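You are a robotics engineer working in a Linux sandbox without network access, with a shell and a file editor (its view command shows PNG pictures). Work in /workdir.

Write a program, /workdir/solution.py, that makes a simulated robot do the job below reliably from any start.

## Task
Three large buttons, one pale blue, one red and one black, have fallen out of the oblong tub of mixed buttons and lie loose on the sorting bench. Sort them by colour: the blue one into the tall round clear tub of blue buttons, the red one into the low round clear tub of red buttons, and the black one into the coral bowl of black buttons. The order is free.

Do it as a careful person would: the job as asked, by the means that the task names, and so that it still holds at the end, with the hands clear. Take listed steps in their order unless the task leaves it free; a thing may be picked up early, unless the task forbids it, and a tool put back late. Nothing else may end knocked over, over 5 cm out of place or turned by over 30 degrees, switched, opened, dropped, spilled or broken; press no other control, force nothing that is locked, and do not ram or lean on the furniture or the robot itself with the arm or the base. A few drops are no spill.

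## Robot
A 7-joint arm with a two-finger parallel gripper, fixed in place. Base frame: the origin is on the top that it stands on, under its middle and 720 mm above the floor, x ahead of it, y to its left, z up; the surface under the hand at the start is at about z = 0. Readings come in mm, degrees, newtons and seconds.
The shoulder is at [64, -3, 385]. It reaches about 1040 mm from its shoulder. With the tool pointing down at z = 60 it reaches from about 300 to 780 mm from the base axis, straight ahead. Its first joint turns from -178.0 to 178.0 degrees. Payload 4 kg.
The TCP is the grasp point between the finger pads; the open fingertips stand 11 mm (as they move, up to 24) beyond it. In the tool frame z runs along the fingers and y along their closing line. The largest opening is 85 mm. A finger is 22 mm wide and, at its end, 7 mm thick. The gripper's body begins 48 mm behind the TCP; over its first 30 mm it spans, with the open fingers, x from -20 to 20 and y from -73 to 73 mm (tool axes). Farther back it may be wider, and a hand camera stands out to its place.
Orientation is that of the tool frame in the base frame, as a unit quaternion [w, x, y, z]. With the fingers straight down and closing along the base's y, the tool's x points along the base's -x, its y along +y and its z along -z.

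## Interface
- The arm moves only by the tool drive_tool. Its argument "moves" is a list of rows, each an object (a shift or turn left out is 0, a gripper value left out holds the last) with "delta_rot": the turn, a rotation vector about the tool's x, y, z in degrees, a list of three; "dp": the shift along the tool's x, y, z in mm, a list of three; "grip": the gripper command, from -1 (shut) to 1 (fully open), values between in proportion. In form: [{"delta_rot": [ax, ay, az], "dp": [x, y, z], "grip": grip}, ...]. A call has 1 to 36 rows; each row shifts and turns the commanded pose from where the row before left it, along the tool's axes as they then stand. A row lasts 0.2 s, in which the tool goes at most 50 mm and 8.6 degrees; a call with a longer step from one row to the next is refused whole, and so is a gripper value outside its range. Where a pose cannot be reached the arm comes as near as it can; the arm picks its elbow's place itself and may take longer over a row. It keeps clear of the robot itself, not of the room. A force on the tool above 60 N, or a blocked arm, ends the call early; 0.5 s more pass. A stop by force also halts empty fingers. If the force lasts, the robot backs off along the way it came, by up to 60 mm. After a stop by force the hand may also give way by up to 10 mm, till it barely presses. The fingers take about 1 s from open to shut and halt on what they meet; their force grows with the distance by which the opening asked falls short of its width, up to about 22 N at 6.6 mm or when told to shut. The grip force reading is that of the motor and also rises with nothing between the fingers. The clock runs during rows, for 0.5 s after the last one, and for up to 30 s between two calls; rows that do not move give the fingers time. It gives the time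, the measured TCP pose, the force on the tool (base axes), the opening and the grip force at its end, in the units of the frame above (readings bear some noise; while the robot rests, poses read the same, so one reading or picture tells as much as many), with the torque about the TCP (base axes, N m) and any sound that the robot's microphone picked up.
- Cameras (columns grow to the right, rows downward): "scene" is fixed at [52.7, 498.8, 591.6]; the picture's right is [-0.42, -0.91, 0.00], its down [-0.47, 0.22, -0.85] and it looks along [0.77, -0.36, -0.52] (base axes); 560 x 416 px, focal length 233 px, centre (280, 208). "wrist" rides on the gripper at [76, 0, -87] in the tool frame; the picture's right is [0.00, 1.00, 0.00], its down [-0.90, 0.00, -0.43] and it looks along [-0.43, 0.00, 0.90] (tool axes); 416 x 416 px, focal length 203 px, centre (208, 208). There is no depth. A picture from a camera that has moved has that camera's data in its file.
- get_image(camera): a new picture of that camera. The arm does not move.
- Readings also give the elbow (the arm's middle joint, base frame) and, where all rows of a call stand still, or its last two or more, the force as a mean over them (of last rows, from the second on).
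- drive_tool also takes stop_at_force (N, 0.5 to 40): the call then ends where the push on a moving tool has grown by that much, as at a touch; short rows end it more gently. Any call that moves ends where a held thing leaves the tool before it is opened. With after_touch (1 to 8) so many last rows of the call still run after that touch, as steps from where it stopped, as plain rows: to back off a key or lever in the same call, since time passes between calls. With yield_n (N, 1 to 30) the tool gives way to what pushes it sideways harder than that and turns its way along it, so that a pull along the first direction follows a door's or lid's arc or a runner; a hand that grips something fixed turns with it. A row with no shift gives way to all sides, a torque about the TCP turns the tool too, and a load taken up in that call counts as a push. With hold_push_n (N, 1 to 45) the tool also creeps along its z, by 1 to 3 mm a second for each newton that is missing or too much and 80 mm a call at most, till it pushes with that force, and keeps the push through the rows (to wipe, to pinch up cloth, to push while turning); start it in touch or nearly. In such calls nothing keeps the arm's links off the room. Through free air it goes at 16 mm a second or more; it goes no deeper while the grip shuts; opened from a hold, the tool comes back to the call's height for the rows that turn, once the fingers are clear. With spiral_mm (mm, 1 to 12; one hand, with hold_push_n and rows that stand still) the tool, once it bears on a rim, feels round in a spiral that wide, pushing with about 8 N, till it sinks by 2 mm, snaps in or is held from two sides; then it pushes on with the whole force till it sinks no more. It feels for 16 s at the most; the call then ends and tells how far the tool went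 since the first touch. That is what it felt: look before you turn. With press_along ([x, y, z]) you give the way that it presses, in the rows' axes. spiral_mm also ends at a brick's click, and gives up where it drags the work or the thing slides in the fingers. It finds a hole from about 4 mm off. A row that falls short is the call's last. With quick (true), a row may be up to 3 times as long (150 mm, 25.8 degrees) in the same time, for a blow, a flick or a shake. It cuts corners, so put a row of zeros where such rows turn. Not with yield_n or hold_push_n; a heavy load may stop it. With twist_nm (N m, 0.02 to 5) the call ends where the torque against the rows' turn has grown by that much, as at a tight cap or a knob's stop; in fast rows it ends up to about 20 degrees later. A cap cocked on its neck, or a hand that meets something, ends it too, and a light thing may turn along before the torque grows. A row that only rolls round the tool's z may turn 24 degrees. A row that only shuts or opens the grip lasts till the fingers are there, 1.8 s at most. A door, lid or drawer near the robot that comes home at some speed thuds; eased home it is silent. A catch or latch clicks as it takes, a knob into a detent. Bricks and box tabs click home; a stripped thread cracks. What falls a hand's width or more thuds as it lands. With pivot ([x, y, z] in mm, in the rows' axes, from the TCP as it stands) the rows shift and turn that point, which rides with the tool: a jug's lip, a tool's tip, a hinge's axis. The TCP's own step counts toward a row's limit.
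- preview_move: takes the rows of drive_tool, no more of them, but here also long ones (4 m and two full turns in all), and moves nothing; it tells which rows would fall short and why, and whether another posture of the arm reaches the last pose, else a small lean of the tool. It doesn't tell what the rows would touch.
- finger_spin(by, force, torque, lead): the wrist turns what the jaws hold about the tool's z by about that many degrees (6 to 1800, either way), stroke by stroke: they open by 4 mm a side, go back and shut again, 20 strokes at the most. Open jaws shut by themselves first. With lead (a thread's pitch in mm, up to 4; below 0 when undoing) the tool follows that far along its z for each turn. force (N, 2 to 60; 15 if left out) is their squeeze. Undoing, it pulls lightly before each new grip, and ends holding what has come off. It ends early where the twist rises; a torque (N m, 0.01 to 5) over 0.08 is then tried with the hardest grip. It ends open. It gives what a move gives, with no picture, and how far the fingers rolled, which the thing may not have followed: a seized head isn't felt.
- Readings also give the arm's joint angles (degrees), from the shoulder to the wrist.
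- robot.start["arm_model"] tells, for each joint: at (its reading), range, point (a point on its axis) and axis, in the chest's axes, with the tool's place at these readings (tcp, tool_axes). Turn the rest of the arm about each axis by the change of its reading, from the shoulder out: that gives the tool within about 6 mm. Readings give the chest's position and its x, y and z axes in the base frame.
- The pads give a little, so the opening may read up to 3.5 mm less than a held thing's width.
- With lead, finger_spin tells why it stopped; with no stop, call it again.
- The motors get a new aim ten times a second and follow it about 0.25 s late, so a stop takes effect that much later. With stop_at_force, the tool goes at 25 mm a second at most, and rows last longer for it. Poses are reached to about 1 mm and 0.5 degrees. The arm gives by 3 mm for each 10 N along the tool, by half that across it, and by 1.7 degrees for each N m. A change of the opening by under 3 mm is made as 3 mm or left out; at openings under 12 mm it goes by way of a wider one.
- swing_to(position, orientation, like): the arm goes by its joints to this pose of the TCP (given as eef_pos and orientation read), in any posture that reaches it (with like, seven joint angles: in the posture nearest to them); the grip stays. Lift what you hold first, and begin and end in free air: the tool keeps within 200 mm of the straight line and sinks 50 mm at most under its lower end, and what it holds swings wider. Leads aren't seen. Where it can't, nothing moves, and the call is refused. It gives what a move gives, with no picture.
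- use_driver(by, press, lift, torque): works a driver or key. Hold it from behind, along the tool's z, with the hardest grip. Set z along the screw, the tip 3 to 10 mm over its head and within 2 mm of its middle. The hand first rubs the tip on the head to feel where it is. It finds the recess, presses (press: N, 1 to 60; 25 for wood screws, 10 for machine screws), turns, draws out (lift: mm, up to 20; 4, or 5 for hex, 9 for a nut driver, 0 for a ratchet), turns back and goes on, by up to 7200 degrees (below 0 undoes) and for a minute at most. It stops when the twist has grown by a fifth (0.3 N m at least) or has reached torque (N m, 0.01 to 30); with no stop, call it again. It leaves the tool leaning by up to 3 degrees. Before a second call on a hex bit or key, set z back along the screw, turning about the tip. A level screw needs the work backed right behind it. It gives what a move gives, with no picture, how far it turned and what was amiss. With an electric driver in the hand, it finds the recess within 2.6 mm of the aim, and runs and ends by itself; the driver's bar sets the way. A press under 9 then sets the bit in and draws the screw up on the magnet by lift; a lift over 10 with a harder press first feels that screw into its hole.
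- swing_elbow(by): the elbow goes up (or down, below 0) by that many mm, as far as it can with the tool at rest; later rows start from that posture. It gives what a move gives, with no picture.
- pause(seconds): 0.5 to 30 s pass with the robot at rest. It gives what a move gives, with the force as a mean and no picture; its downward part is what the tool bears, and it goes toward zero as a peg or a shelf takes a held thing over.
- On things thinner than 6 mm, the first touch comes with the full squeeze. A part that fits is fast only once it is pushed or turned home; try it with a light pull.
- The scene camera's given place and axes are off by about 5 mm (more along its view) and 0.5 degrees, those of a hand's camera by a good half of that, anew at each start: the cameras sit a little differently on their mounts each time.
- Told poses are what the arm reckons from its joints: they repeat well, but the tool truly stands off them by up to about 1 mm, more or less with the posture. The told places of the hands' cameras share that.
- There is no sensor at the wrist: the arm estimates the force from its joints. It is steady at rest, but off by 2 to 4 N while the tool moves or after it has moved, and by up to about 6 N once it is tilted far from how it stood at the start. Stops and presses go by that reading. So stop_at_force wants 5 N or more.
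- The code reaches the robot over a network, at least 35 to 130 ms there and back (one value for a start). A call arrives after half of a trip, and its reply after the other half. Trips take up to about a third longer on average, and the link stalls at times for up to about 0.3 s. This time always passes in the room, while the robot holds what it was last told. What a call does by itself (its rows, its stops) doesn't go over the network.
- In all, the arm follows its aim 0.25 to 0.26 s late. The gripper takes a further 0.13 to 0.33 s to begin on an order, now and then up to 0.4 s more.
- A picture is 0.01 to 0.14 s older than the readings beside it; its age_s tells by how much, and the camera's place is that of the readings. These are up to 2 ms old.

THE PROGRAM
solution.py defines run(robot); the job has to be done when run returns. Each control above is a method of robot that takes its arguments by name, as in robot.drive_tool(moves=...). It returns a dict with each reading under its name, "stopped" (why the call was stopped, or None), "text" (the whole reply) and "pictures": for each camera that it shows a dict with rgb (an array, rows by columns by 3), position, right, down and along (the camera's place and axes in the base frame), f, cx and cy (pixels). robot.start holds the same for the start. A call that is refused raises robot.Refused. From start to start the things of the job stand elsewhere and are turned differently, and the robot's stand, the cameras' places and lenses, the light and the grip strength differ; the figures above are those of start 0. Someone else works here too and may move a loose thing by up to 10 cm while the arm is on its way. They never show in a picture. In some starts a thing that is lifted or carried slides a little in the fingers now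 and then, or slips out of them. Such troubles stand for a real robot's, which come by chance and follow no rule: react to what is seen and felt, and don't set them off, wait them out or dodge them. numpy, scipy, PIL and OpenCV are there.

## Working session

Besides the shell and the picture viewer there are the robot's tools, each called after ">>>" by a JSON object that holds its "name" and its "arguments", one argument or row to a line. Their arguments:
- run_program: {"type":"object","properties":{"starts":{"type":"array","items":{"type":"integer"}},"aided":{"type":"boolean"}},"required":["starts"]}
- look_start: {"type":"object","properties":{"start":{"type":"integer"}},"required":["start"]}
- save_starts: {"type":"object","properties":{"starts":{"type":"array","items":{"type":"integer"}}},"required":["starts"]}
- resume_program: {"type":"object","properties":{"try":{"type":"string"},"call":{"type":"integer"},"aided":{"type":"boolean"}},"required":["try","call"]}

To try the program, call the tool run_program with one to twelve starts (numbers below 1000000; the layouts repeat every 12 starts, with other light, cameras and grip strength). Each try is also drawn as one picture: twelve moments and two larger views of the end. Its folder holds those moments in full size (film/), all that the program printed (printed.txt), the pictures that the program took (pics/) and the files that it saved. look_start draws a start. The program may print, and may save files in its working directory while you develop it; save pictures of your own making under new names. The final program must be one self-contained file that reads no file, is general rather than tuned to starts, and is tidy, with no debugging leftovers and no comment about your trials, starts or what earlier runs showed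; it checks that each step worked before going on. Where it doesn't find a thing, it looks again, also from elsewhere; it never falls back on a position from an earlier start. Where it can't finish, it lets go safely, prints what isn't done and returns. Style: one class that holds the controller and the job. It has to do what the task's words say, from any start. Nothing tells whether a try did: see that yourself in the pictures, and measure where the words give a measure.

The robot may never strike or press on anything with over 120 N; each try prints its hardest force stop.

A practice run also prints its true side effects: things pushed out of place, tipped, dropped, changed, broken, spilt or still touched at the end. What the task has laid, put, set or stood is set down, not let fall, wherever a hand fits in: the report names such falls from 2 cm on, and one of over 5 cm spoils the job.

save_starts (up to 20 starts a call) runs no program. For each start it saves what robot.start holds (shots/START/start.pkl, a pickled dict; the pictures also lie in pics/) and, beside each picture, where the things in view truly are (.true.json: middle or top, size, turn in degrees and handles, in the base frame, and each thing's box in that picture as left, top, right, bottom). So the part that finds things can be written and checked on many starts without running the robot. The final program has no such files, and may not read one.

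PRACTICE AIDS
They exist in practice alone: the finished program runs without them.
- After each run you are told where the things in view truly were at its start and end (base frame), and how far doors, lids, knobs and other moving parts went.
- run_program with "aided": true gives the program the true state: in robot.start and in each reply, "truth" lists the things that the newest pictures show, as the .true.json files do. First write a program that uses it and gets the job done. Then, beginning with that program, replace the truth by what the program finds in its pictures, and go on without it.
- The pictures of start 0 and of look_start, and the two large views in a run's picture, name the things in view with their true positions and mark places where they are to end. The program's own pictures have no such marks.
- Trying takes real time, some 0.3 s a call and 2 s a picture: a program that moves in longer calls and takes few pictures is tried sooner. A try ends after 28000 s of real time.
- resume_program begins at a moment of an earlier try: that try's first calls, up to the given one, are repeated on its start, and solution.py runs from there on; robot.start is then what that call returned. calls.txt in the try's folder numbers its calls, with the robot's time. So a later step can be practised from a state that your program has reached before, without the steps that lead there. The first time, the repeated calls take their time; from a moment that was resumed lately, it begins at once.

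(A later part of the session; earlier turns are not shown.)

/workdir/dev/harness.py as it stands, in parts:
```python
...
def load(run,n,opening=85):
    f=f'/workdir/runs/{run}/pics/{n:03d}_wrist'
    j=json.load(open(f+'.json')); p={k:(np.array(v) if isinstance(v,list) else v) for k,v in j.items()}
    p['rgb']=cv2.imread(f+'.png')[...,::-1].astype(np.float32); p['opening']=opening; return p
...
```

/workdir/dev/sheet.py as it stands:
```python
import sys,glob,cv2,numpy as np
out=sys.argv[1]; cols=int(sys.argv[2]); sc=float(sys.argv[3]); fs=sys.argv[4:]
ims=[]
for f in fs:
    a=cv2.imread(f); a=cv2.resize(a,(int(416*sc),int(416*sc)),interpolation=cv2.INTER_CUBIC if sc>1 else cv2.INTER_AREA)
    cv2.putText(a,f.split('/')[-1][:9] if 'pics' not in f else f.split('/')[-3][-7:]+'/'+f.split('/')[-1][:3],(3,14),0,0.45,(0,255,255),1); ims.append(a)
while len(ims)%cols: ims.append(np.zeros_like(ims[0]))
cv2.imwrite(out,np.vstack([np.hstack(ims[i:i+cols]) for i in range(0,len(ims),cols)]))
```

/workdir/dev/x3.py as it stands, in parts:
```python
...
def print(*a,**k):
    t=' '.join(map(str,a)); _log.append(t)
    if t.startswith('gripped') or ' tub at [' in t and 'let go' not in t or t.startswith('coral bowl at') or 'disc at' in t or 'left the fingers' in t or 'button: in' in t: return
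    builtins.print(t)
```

>>> {"name": "run_program", "arguments": {
  "starts": [10,4,28,30,34,35]
}}

```text
start 10: the program ran to its end; ended at 644 s after 356 calls; force stops 0; side effects: none; picture: runs/017_start10/film.png
truly, at the start (base frame, mm): extra large blue button middle [509.0, 371.0, 2.0], turned -37.0 degrees; tall clear tub middle [677.0, 28.0, 53.0], turned -135.0 degrees; low clear tub middle [581.0, -90.0, 30.0], turned -135.0 degrees; coral bowl middle [462.0, -194.0, 43.0], turned -135.0 degrees; small clear bag middle [625.0, -193.0, 7.0]; lilac paper scrap middle [650.0, -141.0, 4.0], its own corners [[654.0, -132.0, 4.0], [640.0, -140.0, 4.0], [646.0, -150.0, 4.0], [660.0, -142.0, 4.0]], 100% lying open; pale grey paper scrap middle [694.0, -173.0, 4.0], its own corners [[690.0, -165.0, 4.0], [686.0, -179.0, 4.0], [698.0, -182.0, 4.0], [701.0, -168.0, 4.0]], 100% lying open; cut-out letter middle [574.0, -299.0, 6.0], its own corners [[586.0, -280.0, 7.0], [557.0, -286.0, 4.0], [563.0, -318.0, 4.0], [592.0, -312.0, 7.0]], 100% lying open; oblong clear tub middle [453.0, 30.0, 34.0], turned -137.0 degrees; black roll tail middle [739.0, -275.0, 40.0], its own corners [[731.0, -254.0, 50.0], [764.0, -263.0, 6.0], [761.0, -252.0, 28.0], [721.0, -258.0, 73.0]], 19% lying open; white sticker roll middle [694.0, -288.0, 17.0], turned -135.0 degrees; letter backing sheet middle [509.0, -328.0, 5.0], its own corners [[564.0, -289.0, 5.0], [443.0, -318.0, 4.0], [454.0, -366.0, 4.0], [576.0, -338.0, 5.0]], 100% lying open; black sticker roll middle [744.0, -263.0, 17.0], turned -135.0 degrees; brown roll tail middle [796.0, -214.0, 40.0], its own corners [[799.0, -248.0, 6.0], [771.0, -212.0, 50.0], [770.0, -202.0, 73.0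], [790.0, -253.0, 29.0]], 20% lying open; torn-off sticker strip middle [688.0, -347.0, 18.0], its own corners [[681.0, -337.0, 4.0], [767.0, -315.0, 4.0], [767.0, -315.0, 31.0], [681.0, -337.0, 31.0]], 15% lying open; brown sticker roll middle [781.0, -228.0, 18.0], turned -115.0 degrees
truly, at the end (base frame, mm): extra large blue button middle [678.0, 29.0, 14.0], turned 108.0 degrees; tall clear tub middle [677.0, 28.0, 53.0], turned -135.0 degrees; extra large red button middle [500.0, -57.0, 6.0], turned 145.0 degrees; low clear tub middle [581.0, -90.0, 30.0], turned -135.0 degrees; extra large black button middle [461.0, -191.0, 31.0], turned -124.0 degrees; coral bowl middle [462.0, -194.0, 43.0], turned -135.0 degrees; cut-out letter middle [574.0, -299.0, 6.0], its own corners [[586.0, -280.0, 7.0], [557.0, -286.0, 4.0], [563.0, -318.0, 4.0], [592.0, -312.0, 7.0]], 100% lying open; letter backing sheet middle [509.0, -328.0, 5.0], its own corners [[564.0, -289.0, 5.0], [443.0, -318.0, 4.0], [454.0, -366.0, 4.0], [576.0, -338.0, 5.0]], 100% lying open; small clear bag middle [625.0, -193.0, 7.0]; lilac paper scrap middle [650.0, -141.0, 4.0], its own corners [[654.0, -132.0, 4.0], [640.0, -140.0, 4.0], [646.0, -150.0, 4.0], [660.0, -142.0, 4.0]], 100% lying open; white sticker roll middle [694.0, -288.0, 17.0], turned -135.0 degrees; black roll tail middle [739.0, -275.0, 40.0], its own corners [[731.0, -254.0, 50.0], [764.0, -263.0, 6.0], [761.0, -252.0, 28.0], [721.0, -258.0, 73.0]], 19% lying open; pale grey paper scrap middle [694.0, -173.0, 4.0], its own corners [[690.0, -165.0, 4.0], [686.0, -179.0, 4.0], [698.0, -182.0, 4.0], [701.0, -168.0, 4.0]], 100% lying open; torn-off sticker strip middle [688.0, -347.0, 18.0], its own corners [[681.0, -337.0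, 4.0], [767.0, -315.0, 4.0], [767.0, -315.0, 31.0], [681.0, -337.0, 31.0]], 15% lying open; oblong clear tub middle [453.0, 30.0, 34.0], turned -137.0 degrees; cut-out transfer middle [292.0, -172.0, 5.0], its own corners [[290.0, -135.0, 4.0], [256.0, -171.0, 6.0], [305.0, -194.0, 4.0], [314.0, -185.0, 4.0]], 100% lying open
truly, parts that move: spiral notebook cover turns from 0 (shut) to 178 (open) degrees: -0 at the start, -0 to -0 on the way, -0 at the end; large catalogue cover turns from 0 (shut) to 178 (open) degrees: -0 at the start, -0 to -0 on the way, -0 at the end; small catalogue cover turns from 0 (shut) to 178 (open) degrees: -0 at the start, -0 to -0 on the way, -0 at the end
tall tub at [679.  29.]
low tub at [583. -88.]
coral bowl at [ 461. -195.]
oblong tub at [451.  36.]
blue disc at [509 370   4], quality 0.95
gripped on ground at -0.4, opening 19.1
let go in the tall tub at [677.5  28.   39.5]
red disc at [379 235   4], quality 0.92
gripped on ground at -0.3, opening 19.1
the red button left the fingers at [ 314. -228.   63.]; looking for it
red disc at [ 314 -196    8], quality 0.92
gripped on ground at 4.6, opening 19.5
the red button left the fingers at [580. -89. 240.]; looking for it
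red disc at [500 -58   7], quality 0.77
there is no room for the hand at that button
red disc at [500 -57   8], quality 0.73
there is no room for the hand at that button
red disc at [500 -57   8], quality 0.73
there is no room for the hand at that button
red disc at [500 -57   8], quality 0.85
there is no room for the hand at that button
red disc at [500 -57   8], quality 0.67
there is no room for the hand at that button
black disc at [465 233   4], quality 0.84
gripped on ground at 0.0, opening 19.9
let go in the coral bowl at [ 459.9 -193.4   52.7]
blue button: in the tall tub
red button: NOT DONE, it was not found
black button: in the coral bowl

start 4: the program ran to its end; ended at 224 s after 104 calls; force stops 0; side effects: none; picture: runs/017_start4/film.png
truly, at the start (base frame, mm): extra large blue button middle [498.0, 386.0, 2.0], turned 149.0 degrees; tall clear tub middle [607.0, 28.0, 53.0], turned -135.0 degrees; extra large red button middle [351.0, 190.0, 2.0], turned -146.0 degrees; low clear tub middle [510.0, -90.0, 30.0], turned -135.0 degrees; extra large black button middle [414.0, 232.0, 2.0], turned 130.0 degrees; coral bowl middle [391.0, -194.0, 43.0], turned -135.0 degrees; peach lid middle [580.0, 238.0, 12.0], turned -135.0 degrees; yellow paper scrap middle [542.0, 126.0, 4.0], its own corners [[538.0, 135.0, 4.0], [534.0, 120.0, 4.0], [546.0, 117.0, 4.0], [550.0, 132.0, 4.0]], 100% lying open; oblong clear tub middle [382.0, 30.0, 34.0], turned -137.0 degrees
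truly, at the end (base frame, mm): extra large blue button middle [632.0, 68.0, 13.0], turned -88.0 degrees; tall clear tub middle [607.0, 28.0, 53.0], turned -135.0 degrees; extra large red button middle [511.0, -87.0, 14.0], turned -21.0 degrees; low clear tub middle [510.0, -90.0, 30.0], turned -135.0 degrees; extra large black button middle [390.0, -196.0, 31.0], turned -105.0 degrees; coral bowl middle [391.0, -194.0, 43.0], turned -135.0 degrees; cut-out letter middle [504.0, -299.0, 6.0], its own corners [[515.0, -280.0, 7.0], [486.0, -286.0, 4.0], [492.0, -318.0, 4.0], [521.0, -312.0, 7.0]], 100% lying open; small clear bag middle [554.0, -193.0, 7.0]; letter backing sheet middle [439.0, -328.0, 5.0], its own corners [[494.0, -289.0, 5.0], [372.0, -318.0, 4.0], [383.0, -366.0, 4.0], [505.0, -338.0, 5.0]], 100% lying open; black roll tail middle [668.0, -275.0, 40.0], its own corners [[661.0, -254.0, 50.0], [693.0, -263.0, 6.0], [691.0, -252.0, 28.0], [651.0, -258.0, 73.0]], 19% lying open; white sticker roll middle [624.0, -288.0, 17.0], turned -135.0 degrees; torn-off sticker strip middle [617.0, -347.0, 18.0], its own corners [[611.0, -337.0, 4.0], [696.0, -315.0, 4.0], [696.0, -315.0, 31.0], [611.0, -337.0, 31.0]], 15% lying open; lilac paper scrap middle [580.0, -141.0, 4.0], its own corners [[584.0, -132.0, 4.0], [570.0, -140.0, 4.0], [576.0, -150.0, 4.0], [590.0, -142.0, 4.0]], 100% lying open; pale grey paper scrap middle [623.0, -173.0, 4.0], its own corners [[619.0, -165.0, 4.0], [615.0, -179.0, 4.0], [627.0, -182.0, 4.0], [631.0, -168.0, 4.0]], 100% lying open; black sticker roll middle [674.0, -263.0, 17.0], turned -135.0 degrees; sticker backing scrap middle [568.0, -409.0, 5.0], its own corners [[569.0, -385.0, 4.0], [545.0, -417.0, 4.0], [567.0, -433.0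, 4.0], [591.0, -401.0, 4.0]], 100% lying open
truly, parts that move: spiral notebook cover turns from 0 (shut) to 178 (open) degrees: -0 at the start, -0 to -0 on the way, -0 at the end; small catalogue cover turns from 0 (shut) to 178 (open) degrees: -0 at the start, -0 to -0 on the way, -0 at the end
tall tub at [608.  28.]
low tub at [512. -93.]
oblong tub at [377.  29.]
coral bowl at [ 389. -196.]
blue disc at [498 386   4], quality 0.95
gripped on ground at 0.2, opening 19.5
the blue button left the fingers at [480. 227.  58.]; looking for it
blue disc at [488 283   6], quality 0.70
gripped on ground at 3.4, opening 19.5
the blue button left the fingers at [608.  28. 240.]; looking for it
red disc at [351 190   4], quality 0.92
gripped on ground at 0.0, opening 20.1
let go in the low tub at [510.6 -91.1  41.1]
black disc at [414 232   3], quality 0.90
gripped on ground at -0.1, opening 19.5
let go in the coral bowl at [ 390.7 -193.9   52.3]
blue button: in the tall tub
red button: in the low tub
black button: in the coral bowl

start 28: the program ran to its end; ended at 200 s after 96 calls; force stops 0; side effects: none; picture: runs/017_start28/film.png
truly, at the start (base frame, mm): extra large blue button middle [498.0, 386.0, 2.0], turned 149.0 degrees; tall clear tub middle [607.0, 28.0, 53.0], turned -135.0 degrees; extra large red button middle [351.0, 190.0, 2.0], turned -146.0 degrees; low clear tub middle [510.0, -91.0, 30.0], turned -135.0 degrees; extra large black button middle [414.0, 232.0, 2.0], turned 130.0 degrees; coral bowl middle [391.0, -194.0, 43.0], turned -135.0 degrees; peach lid middle [580.0, 238.0, 12.0], turned -135.0 degrees; yellow paper scrap middle [542.0, 126.0, 4.0], its own corners [[538.0, 135.0, 4.0], [535.0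, 120.0, 4.0], [546.0, 117.0, 4.0], [550.0, 131.0, 4.0]], 100% lying open; oblong clear tub middle [382.0, 30.0, 34.0], turned -137.0 degrees
truly, at the end (base frame, mm): extra large blue button middle [606.0, 29.0, 14.0], turned -73.0 degrees; tall clear tub middle [607.0, 28.0, 53.0], turned -135.0 degrees; extra large red button middle [508.0, -87.0, 14.0], turned 136.0 degrees; low clear tub middle [510.0, -91.0, 30.0], turned -135.0 degrees; extra large black button middle [389.0, -191.0, 31.0], turned -91.0 degrees; coral bowl middle [391.0, -194.0, 43.0], turned -135.0 degrees; cut-out letter middle [504.0, -299.0, 6.0], its own corners [[515.0, -280.0, 7.0], [486.0, -286.0, 4.0], [492.0, -318.0, 4.0], [521.0, -312.0, 7.0]], 100% lying open; small clear bag middle [554.0, -193.0, 7.0]; letter backing sheet middle [438.0, -328.0, 5.0], its own corners [[494.0, -290.0, 5.0], [372.0, -318.0, 4.0], [383.0, -366.0, 4.0], [505.0, -338.0, 5.0]], 100% lying open; black roll tail middle [668.0, -275.0, 40.0], its own corners [[661.0, -255.0, 50.0], [693.0, -263.0, 6.0], [691.0, -252.0, 28.0], [651.0, -258.0, 73.0]], 19% lying open; white sticker roll middle [624.0, -288.0, 17.0], turned -135.0 degrees; torn-off sticker strip middle [617.0, -347.0, 18.0], its own corners [[611.0, -337.0, 4.0], [696.0, -315.0, 4.0], [696.0, -315.0, 31.0], [611.0, -337.0, 31.0]], 15% lying open; lilac paper scrap middle [580.0, -141.0, 4.0], its own corners [[584.0, -132.0, 4.0], [570.0, -140.0, 4.0], [576.0, -150.0, 4.0], [590.0, -142.0, 4.0]], 100% lying open; pale grey paper scrap middle [623.0, -174.0, 4.0], its own corners [[619.0, -165.0, 4.0], [615.0, -179.0, 4.0], [627.0, -182.0, 4.0], [631.0, -168.0, 4.0]], 100% lying open; black sticker roll middle [674.0, -263.0, 17.0], turned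 -135.0 degrees; sticker backing scrap middle [568.0, -409.0, 5.0], its own corners [[569.0, -385.0, 4.0], [545.0, -417.0, 4.0], [567.0, -434.0, 4.0], [591.0, -402.0, 4.0]], 100% lying open
truly, parts that move: spiral notebook cover turns from 0 (shut) to 178 (open) degrees: -0 at the start, -0 to -0 on the way, -0 at the end
tall tub at [605.  26.]
low tub at [509. -91.]
oblong tub at [375.  26.]
coral bowl at [ 388. -194.]
blue disc at [498 386   4], quality 1.00
gripped on ground at 0.1, opening 19.6
let go in the tall tub at [607.6  27.6  39.5]
red disc at [352 190   4], quality 0.96
gripped on ground at -0.1, opening 19.3
the red button left the fingers at [271. 150.  59.]; looking for it
red disc at [273 163   4], quality 0.89
gripped on ground at -0.3, opening 20.0
let go in the low tub at [509.9 -91.3  41.7]
black disc at [413 232   5], quality 0.88
gripped on ground at -0.3, opening 19.6
let go in the coral bowl at [ 390.1 -194.3   53.1]
blue button: in the tall tub
red button: in the low tub
black button: in the coral bowl

start 30: the program ran to its end; ended at 179 s after 80 calls; force stops 0; side effects: none; picture: runs/017_start30/film.png
truly, at the start (base frame, mm): extra large blue button middle [327.0, -333.0, -6.0], turned 101.0 degrees; tall clear tub middle [501.0, 59.0, 45.0], turned 0.0 degrees; extra large red button middle [541.0, -365.0, -6.0], turned 29.0 degrees; low clear tub middle [654.0, 75.0, 22.0], turned 0.0 degrees; extra large black button middle [445.0, -193.0, -2.0], turned -27.0 degrees; coral bowl middle [811.0, 64.0, 35.0], turned 0.0 degrees; yellow paper scrap middle [478.0, -56.0, -4.0], its own corners [[474.0, -64.0, -4.0], [487.0, -57.0, -4.0], [481.0, -47.0, -4.0], [468.0, -54.0, -4.0]], 100% lying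 open; black ink brochure middle [334.0, 51.0, -3.0], its own corners [[248.0, -67.0, -4.0], [444.0, -45.0, -4.0], [420.0, 169.0, -3.0], [224.0, 147.0, -3.0]], 100% lying open; yellow paper strip middle [325.0, 22.0, -1.0], its own corners [[304.0, 30.0, -2.0], [344.0, 9.0, -1.0], [347.0, 13.0, -1.0], [306.0, 35.0, -3.0]], 100% lying open; size chart middle [314.0, 120.0, -4.0], its own corners [[205.0, -26.0, -4.0], [415.0, -31.0, -4.0], [423.0, 266.0, -4.0], [213.0, 271.0, -4.0]], 100% lying open; light blue swatch middle [317.0, 204.0, 12.0], its own corners [[305.0, 137.0, 12.0], [375.0, 168.0, 14.0], [329.0, 271.0, 13.0], [259.0, 240.0, 12.0]], 100% lying open; swatch book middle [328.0, 209.0, 6.0], turned 24.0 degrees; purple rubber band middle [319.0, -9.0, -2.0], its own corners [[321.0, -22.0, -1.0], [332.0, -9.0, -1.0], [321.0, 5.0, -1.0], [305.0, -13.0, -2.0]], 100% lying open; khaki swatch middle [316.0, 204.0, 10.0], its own corners [[304.0, 136.0, 10.0], [375.0, 168.0, 11.0], [329.0, 271.0, 11.0], [258.0, 240.0, 10.0]], 100% lying open
truly, at the end (base frame, mm): extra large blue button middle [502.0, 60.0, 6.0], turned -20.0 degrees; tall clear tub middle [501.0, 59.0, 45.0], turned 0.0 degrees; extra large red button middle [649.0, 70.0, 6.0], turned -121.0 degrees; low clear tub middle [653.0, 75.0, 22.0], turned 0.0 degrees; extra large black button middle [811.0, 71.0, 22.0], turned 160.0 degrees; coral bowl middle [810.0, 64.0, 35.0], turned 0.0 degrees; yellow paper scrap middle [478.0, -56.0, -4.0], its own corners [[474.0, -64.0, -4.0], [487.0, -57.0, -4.0], [481.0, -47.0, -4.0], [468.0, -54.0, -4.0]], 100% lying open; oblong clear tub middle [659.0, -101.0, 26.0], turned -2.0 degrees; lilac paper scrap middle [640.0, 159.0, -4.0], its own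 corners [[631.0, 156.0, -4.0], [646.0, 152.0, -4.0], [649.0, 163.0, -4.0], [634.0, 167.0, -4.0]], 100% lying open; pale grey paper scrap middle [632.0, 213.0, -4.0], its own corners [[629.0, 205.0, -4.0], [641.0, 212.0, -4.0], [635.0, 222.0, -4.0], [623.0, 215.0, -4.0]], 100% lying open; small clear bag middle [695.0, 178.0, -1.0]; peach lid middle [372.0, -108.0, 4.0], turned 0.0 degrees; black ink brochure middle [334.0, 51.0, -3.0], its own corners [[248.0, -67.0, -4.0], [444.0, -45.0, -4.0], [420.0, 169.0, -3.0], [224.0, 147.0, -3.0]], 100% lying open; yellow paper strip middle [325.0, 22.0, -1.0], its own corners [[304.0, 30.0, -2.0], [344.0, 9.0, -1.0], [347.0, 13.0, -1.0], [306.0, 35.0, -3.0]], 100% lying open; spiral notebook cover middle [511.0, 274.0, 3.0], turned to -0.0 degrees (shut 0.0, open 178.0); brown roll tail middle [589.0, 314.0, 32.0], its own corners [[611.0, 340.0, -2.0], [605.0, 296.0, 42.0], [599.0, 288.0, 65.0], [621.0, 338.0, 21.0]], 20% lying open
truly, parts that move: spiral notebook cover turns from 0 (shut) to 178 (open) degrees: -0 at the start, -0 to -0 on the way, -0 at the end
low tub at [651.  83.]
coral bowl at [807.  63.]
oblong tub at [661. -96.]
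tall tub at [507.  60.]
blue disc at [ 328 -334    4], quality 0.95
gripped on ground at -6.8, opening 19.9
let go in the tall tub at [502.8  59.7  32.7]
red disc at [ 542 -366   -2], quality 0.91
gripped on ground at -6.6, opening 19.9
let go in the low tub at [653.9  74.7  34.4]
black disc at [ 446 -194    1], quality 0.94
gripped on ground at -2.8, opening 19.9
let go in the coral bowl at [809.2  63.4  46.8]
blue button: in the tall tub
red button: in the low tub
black button: in the coral bowl

start 34: the program ran to its end; ended at 536 s after 312 calls; force stops 0; side effects: none; picture: runs/017_start34/film.png
truly, at the start (base frame, mm): extra large blue button middle [509.0, 371.0, 2.0], turned -37.0 degrees; tall clear tub middle [677.0, 28.0, 53.0], turned -135.0 degrees; extra large red button middle [379.0, 235.0, 2.0], turned -9.0 degrees; low clear tub middle [581.0, -91.0, 30.0], turned -135.0 degrees; extra large black button middle [465.0, 233.0, 2.0], turned 92.0 degrees; coral bowl middle [462.0, -194.0, 43.0], turned -135.0 degrees; peach lid middle [651.0, 238.0, 12.0], turned -135.0 degrees; oblong clear tub middle [453.0, 30.0, 34.0], turned -137.0 degrees
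truly, at the end (base frame, mm): extra large blue button middle [677.0, 28.0, 14.0], turned 107.0 degrees; tall clear tub middle [677.0, 28.0, 53.0], turned -135.0 degrees; low clear tub middle [581.0, -91.0, 30.0], turned -135.0 degrees; extra large black button middle [461.0, -197.0, 31.0], turned -123.0 degrees; coral bowl middle [462.0, -194.0, 43.0], turned -135.0 degrees; cut-out letter middle [574.0, -299.0, 6.0], its own corners [[586.0, -280.0, 7.0], [557.0, -286.0, 4.0], [563.0, -318.0, 4.0], [592.0, -312.0, 7.0]], 100% lying open; letter backing sheet middle [509.0, -328.0, 5.0], its own corners [[564.0, -290.0, 5.0], [443.0, -318.0, 4.0], [454.0, -366.0, 4.0], [576.0, -338.0, 5.0]], 100% lying open; small clear bag middle [625.0, -193.0, 7.0]; lilac paper scrap middle [650.0, -141.0, 4.0], its own corners [[654.0, -132.0, 4.0], [640.0, -140.0, 4.0], [646.0, -150.0, 4.0], [660.0, -142.0, 4.0]], 100% lying open; white sticker roll middle [694.0, -288.0, 17.0], turned -135.0 degrees; black roll tail middle [739.0, -275.0, 40.0], its own corners [[731.0, -255.0, 50.0], [764.0, -263.0, 6.0], [761.0, -252.0, 28.0], [721.0, -258.0, 73.0]], 19% lying open; pale grey paper scrap middle [694.0, -174.0, 4.0], its own corners [[690.0, -165.0, 4.0], [686.0, -179.0, 4.0], [698.0, -182.0, 4.0], [701.0, -168.0, 4.0]], 100% lying open; torn-off sticker strip middle [687.0, -347.0, 18.0], its own corners [[681.0, -337.0, 4.0], [767.0, -315.0, 4.0], [767.0, -315.0, 31.0], [681.0, -337.0, 31.0]], 15% lying open; oblong clear tub middle [453.0, 30.0, 34.0], turned -137.0 degrees; cut-out transfer middle [292.0, -166.0, 5.0], its own corners [[290.0, -129.0, 4.0], [256.0, -164.0, 6.0], [306.0, -188.0, 4.0], [314.0, -179.0, 4.0]], 100% lying open; black sticker roll middle [744.0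, -263.0, 17.0], turned -135.0 degrees
truly, parts that move: spiral notebook cover turns from 0 (shut) to 178 (open) degrees: -0 at the start, -0 to -0 on the way, -0 at the end; large catalogue cover turns from 0 (shut) to 178 (open) degrees: -0 at the start, -0 to -0 on the way, -0 at the end; small catalogue cover turns from 0 (shut) to 178 (open) degrees: -0 at the start, -0 to -0 on the way, -0 at the end
tall tub at [678.  23.]
low tub at [582. -96.]
oblong tub at [449.  24.]
coral bowl at [ 457. -199.]
blue disc at [510 370   4], quality 1.00
gripped on ground at -0.2, opening 19.2
the blue button left the fingers at [580. 179.  59.]; looking for it
blue disc at [581 214   7], quality 0.83
gripped on ground at 3.9, opening 19.2
the blue button left the fingers at [590. 174.  59.]; looking for it
blue disc at [562 202   7], quality 0.86
gripped on ground at 4.1, opening 19.6
let go in the tall tub at [677.3  27.7  39.7]
red disc at [380 234   3], quality 0.98
gripped on ground at -0.3, opening 19.2
the red button left the fingers at [253.  42.  59.]; looking for it
red disc at [264  60   4], quality 1.00
gripped on ground at -0.4, opening 20.0
the red button left the fingers at [256.  45. 116.]; looking for it
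red disc at [227  75   3], quality 0.98
gripped on ground at -0.2, opening 18.8
the red button left the fingers at [233.  93.  85.]; looking for it
black disc at [465 233   3], quality 0.89
gripped on ground at -0.3, opening 20.0
let go in the coral bowl at [ 460.2 -193.7   52.3]
blue button: in the tall tub
red button: NOT DONE, it was not found
black button: in the coral bowl

start 35: the program ran to its end; ended at 206 s after 96 calls; force stops 0; side effects: none; picture: runs/017_start35/film.png
truly, at the start (base frame, mm): extra large blue button middle [445.0, 377.0, 2.0], turned -118.0 degrees; tall clear tub middle [642.0, -7.0, 53.0], turned -135.0 degrees; extra large red button middle [319.0, 274.0, 2.0], turned -159.0 degrees; low clear tub middle [545.0, -126.0, 30.0], turned -135.0 degrees; extra large black button middle [508.0, 245.0, 2.0], turned -46.0 degrees; coral bowl middle [427.0, -229.0, 43.0], turned -135.0 degrees; peach lid middle [615.0, 202.0, 12.0], turned -135.0 degrees; oblong clear tub middle [417.0, -6.0, 34.0], turned -137.0 degrees
truly, at the end (base frame, mm): extra large blue button middle [642.0, -8.0, 14.0], turned 13.0 degrees; tall clear tub middle [642.0, -7.0, 53.0], turned -135.0 degrees; extra large red button middle [544.0, -124.0, 15.0], turned -30.0 degrees; low clear tub middle [545.0, -126.0, 30.0], turned -135.0 degrees; extra large black button middle [425.0, -227.0, 31.0], turned 55.0 degrees; coral bowl middle [427.0, -229.0, 43.0], turned -135.0 degrees; cut-out letter middle [539.0, -334.0, 6.0], its own corners [[550.0, -316.0, 7.0], [521.0, -322.0, 4.0], [528.0, -353.0, 4.0], [557.0, -347.0, 7.0]], 100% lying open; letter backing sheet middle [474.0, -363.0, 5.0], its own corners [[529.0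, -325.0, 5.0], [407.0, -353.0, 4.0], [419.0, -402.0, 4.0], [540.0, -374.0, 5.0]], 100% lying open; small clear bag middle [589.0, -228.0, 7.0]; lilac paper scrap middle [615.0, -176.0, 4.0], its own corners [[619.0, -167.0, 4.0], [605.0, -175.0, 4.0], [611.0, -185.0, 4.0], [625.0, -177.0, 4.0]], 100% lying open; white sticker roll middle [659.0, -324.0, 17.0], turned -135.0 degrees; black roll tail middle [704.0, -310.0, 40.0], its own corners [[696.0, -290.0, 50.0], [729.0, -298.0, 6.0], [726.0, -288.0, 28.0], [686.0, -293.0, 73.0]], 19% lying open; pale grey paper scrap middle [658.0, -209.0, 4.0], its own corners [[654.0, -200.0, 4.0], [651.0, -214.0, 4.0], [662.0, -217.0, 4.0], [666.0, -204.0, 4.0]], 100% lying open; torn-off sticker strip middle [652.0, -382.0, 18.0], its own corners [[646.0, -373.0, 4.0], [732.0, -350.0, 4.0], [732.0, -350.0, 31.0], [646.0, -373.0, 31.0]], 15% lying open; black sticker roll middle [709.0, -298.0, 17.0], turned -135.0 degrees; sticker backing scrap middle [603.0, -445.0, 5.0], its own corners [[604.0, -421.0, 4.0], [580.0, -452.0, 4.0], [602.0, -469.0, 4.0], [626.0, -437.0, 4.0]], 100% lying open
truly, parts that move: spiral notebook cover turns from 0 (shut) to 178 (open) degrees: -0 at the start, -0 to -0 on the way, -0 at the end; small catalogue cover turns from 0 (shut) to 178 (open) degrees: -0 at the start, -0 to -0 on the way, -0 at the end
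tall tub at [639.  -8.]
low tub at [ 542. -125.]
oblong tub at [410.  -7.]
coral bowl at [ 423. -229.]
blue disc at [444 377   4], quality 1.00
gripped on ground at 0.2, opening 19.6
let go in the tall tub at [641.7  -7.   39. ]
red disc at [318 274   3], quality 0.97
gripped on ground at 0.3, opening 20.0
the red button left the fingers at [ 361. -373.   59.]; looking for it
red disc at [ 332 -355    7], quality 0.95
gripped on ground at 4.0, opening 19.6
let go in the low tub at [ 544.2 -125.1   41.2]
black disc at [507 245   2], quality 0.88
gripped on ground at 0.2, opening 20.0
let go in the coral bowl at [ 424.9 -228.4   53.5]
blue button: in the tall tub
red button: in the low tub
black button: in the coral bowl
```

```bash
cd /workdir; python3 - <<'E'
import json,glob
for run,lo,hi in (('017_start34',85,135),('017_start10',45,85)):
    print(run)
    for l in open(f'runs/{run}/calls.txt').read().splitlines():
        try: n=int(l.split()[0])
        except: continue
        if lo<=n<=hi:
            f=f'runs/{run}/pics/{n:03d}_wrist.json'
            try: p=[round(v) for v in json.load(open(f))['position']]
            except: p=''
            print(l.replace('drive_tool','d').replace('get_image','I').replace(' s ',' '),p,end=' | ')
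    print()
E
```

```text
017_start34
85 175.2 d  | 86 177.3 d  | 87 178.4 d  | 88 179.8 d  | 89 181.4 d  | 90 183.8 d  | 91 184.6 d  | 92 187.4 d  | 93 189.6 d  | 94 189.7 I  | 95 192.2 d  | 96 192.3 I  | 97 195.1 d [279, 116, 325] | 98 195.2 I  | 99 197.2 d [263, 139, 236] | 100 199.2 d  | 101 204.8 d  | 102 206.6 d [305, -8, 235] | 103 207.8 d  | 104 209.2 d  | 105 210.0 d  | 106 211.0 d  | 107 217.0 d  | 108 218.9 d  | 109 219.0 I  | 110 222.4 d  | 111 222.5 I  | 112 225.5 d  | 113 225.6 I  | 114 226.7 d  | 115 226.7 I  | 116 229.6 d  | 117 229.7 I [281, 118, 326] | 118 231.1 d  | 119 231.2 I [230, 160, 235] | 120 234.1 d  | 121 234.1 I [292, 20, 236] | 122 235.9 d  | 123 236.0 I  | 124 238.9 d  | 125 239.0 I  | 126 245.1 d  | 127 245.1 I  | 128 248.6 d  | 129 248.6 I  | 130 251.8 d  | 131 251.8 I  | 132 252.9 d  | 133 253.0 I  | 134 255.9 d [238, 172, 325] | 135 256.0 I  | 
017_start10
45 106.2 d  | 46 110.8 d [336, 299, 236] | 47 113.0 d  | 48 113.2 I [426, 176, 236] | 49 115.3 d  | 50 115.4 I  | 51 118.5 d  | 52 118.6 I  | 53 121.1 d  | 54 123.4 d  | 55 128.7 d  | 56 130.8 d  | 57 132.1 d  | 58 133.3 d  | 59 141.3 d  | 60 141.5 I  | 61 142.8 d  | 62 146.4 d  | 63 146.5 I  | 64 147.6 d [387, -204, 325] | 65 149.7 d  | 66 149.8 I [360, -136, 237] | 67 155.7 d  | 68 155.8 I  | 69 157.6 d [266, -257, 237] | 70 157.8 I  | 71 161.2 d  | 72 161.3 I  | 73 163.3 d  | 74 163.5 I  | 75 166.6 d  | 76 166.7 I  | 77 169.7 d  | 78 169.9 I  | 79 173.1 d [568, -163, 234] | 80 173.3 I  | 81 174.5 d  | 82 174.7 I [628, -30, 327] | 83 178.2 d  | 84 178.3 I  | 85 180.5 d  | 
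```

```bash
cd /workdir; head -12 runs/017_start10/calls.txt; ls runs/017_start10/pics | head -40 | tr '\n' ' '; ls runs/017_start34/pics/*wrist.png | sed -n 28,50p | tr '\n' ' '; python3 dev/sheet.py dev/s.png 3 1.2 runs/017_start34/pics/{119,121,134}_wrist.png $(ls runs/017_start34/pics/*wrist.png | awk -F/ '$4>"135"' | head -3)
```

```text
1 7.9 s swing_to
2 8.0 s get_image
3 10.5 s swing_to
4 10.7 s get_image
5 13.2 s swing_to
6 13.4 s get_image
7 15.0 s drive_tool
8 15.1 s get_image
9 17.9 s drive_tool
10 18.1 s get_image
11 26.8 s drive_tool
12 26.9 s get_image
000_scene.json 000_scene.png 000_wrist.json 000_wrist.png 003_wrist.json 003_wrist.png 005_wrist.json 005_wrist.png 008_wrist.json 008_wrist.png 010_wrist.json 010_wrist.png 012_wrist.json 012_wrist.png 015_wrist.json 015_wrist.png 017_wrist.json 017_wrist.png 029_wrist.json 029_wrist.png 031_wrist.json 031_wrist.png 043_wrist.json 043_wrist.png 046_wrist.json 046_wrist.png 048_wrist.json 048_wrist.png 064_wrist.json 064_wrist.png 066_wrist.json 066_wrist.png 069_wrist.json 069_wrist.png 079_wrist.json 079_wrist.png 082_wrist.json 082_wrist.png 086_wrist.json 086_wrist.png runs/017_start34/pics/138_wrist.png runs/017_start34/pics/140_wrist.png runs/017_start34/pics/143_wrist.png runs/017_start34/pics/145_wrist.png runs/017_start34/pics/147_wrist.png runs/017_start34/pics/149_wrist.png runs/017_start34/pics/151_wrist.png runs/017_start34/pics/154_wrist.png runs/017_start34/pics/156_wrist.png runs/017_start34/pics/158_wrist.png runs/017_start34/pics/160_wrist.png runs/017_start34/pics/162_wrist.png runs/017_start34/pics/164_wrist.png runs/017_start34/pics/167_wrist.png runs/017_start34/pics/169_wrist.png runs/017_start34/pics/171_wrist.png runs/017_start34/pics/173_wrist.png runs/017_start34/pics/175_wrist.png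 runs/017_start34/pics/178_wrist.png runs/017_start34/pics/180_wrist.png runs/017_start34/pics/182_wrist.png runs/017_start34/pics/184_wrist.png runs/017_start34/pics/186_wrist.png 
```

View /workdir/dev/s.png

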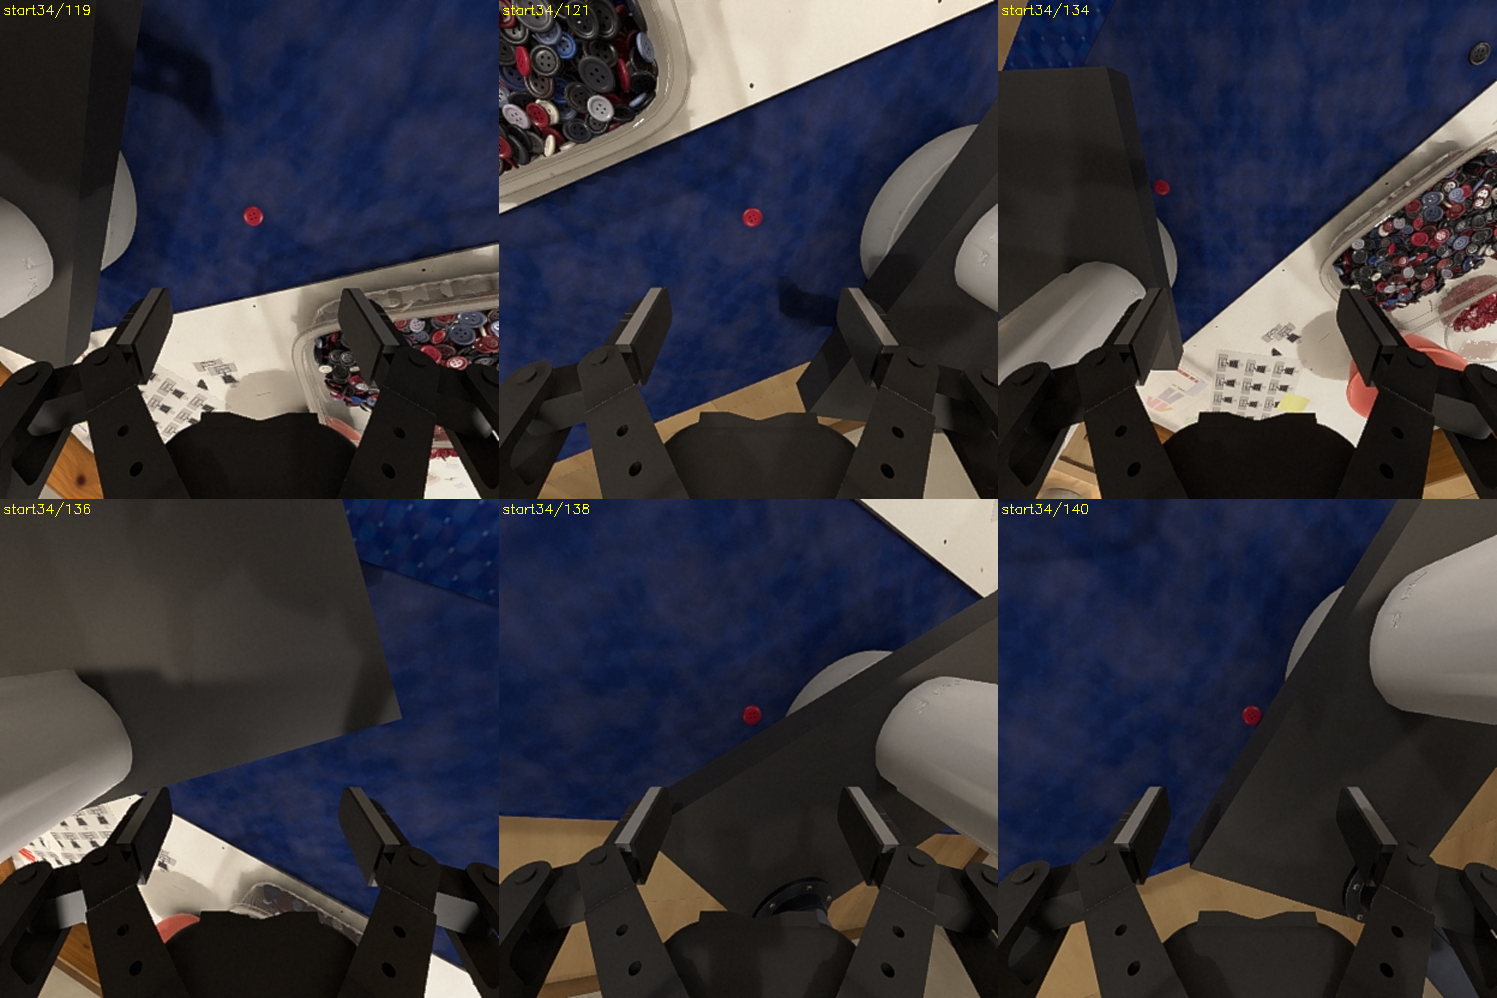

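```bash
cd /workdir; python3 dev/sheet.py dev/s.png 3 1.2 runs/017_start10/pics/{079,082,086}_wrist.png $(ls runs/017_start4/pics/*wrist.png | sed -n 12,14p); sed -n 62,76p runs/017_start10/calls.txt | tr '\n' '|'; grep -c . runs/017_start10/calls.txt
```

```text
62 146.4 s drive_tool|63 146.5 s get_image|64 147.6 s drive_tool|65 149.7 s drive_tool|66 149.8 s get_image|67 155.7 s drive_tool|68 155.8 s get_image|69 157.6 s drive_tool|70 157.8 s get_image|71 161.2 s drive_tool|72 161.3 s get_image|73 163.3 s drive_tool|74 163.5 s get_image|75 166.6 s drive_tool|76 166.7 s get_image|356
```

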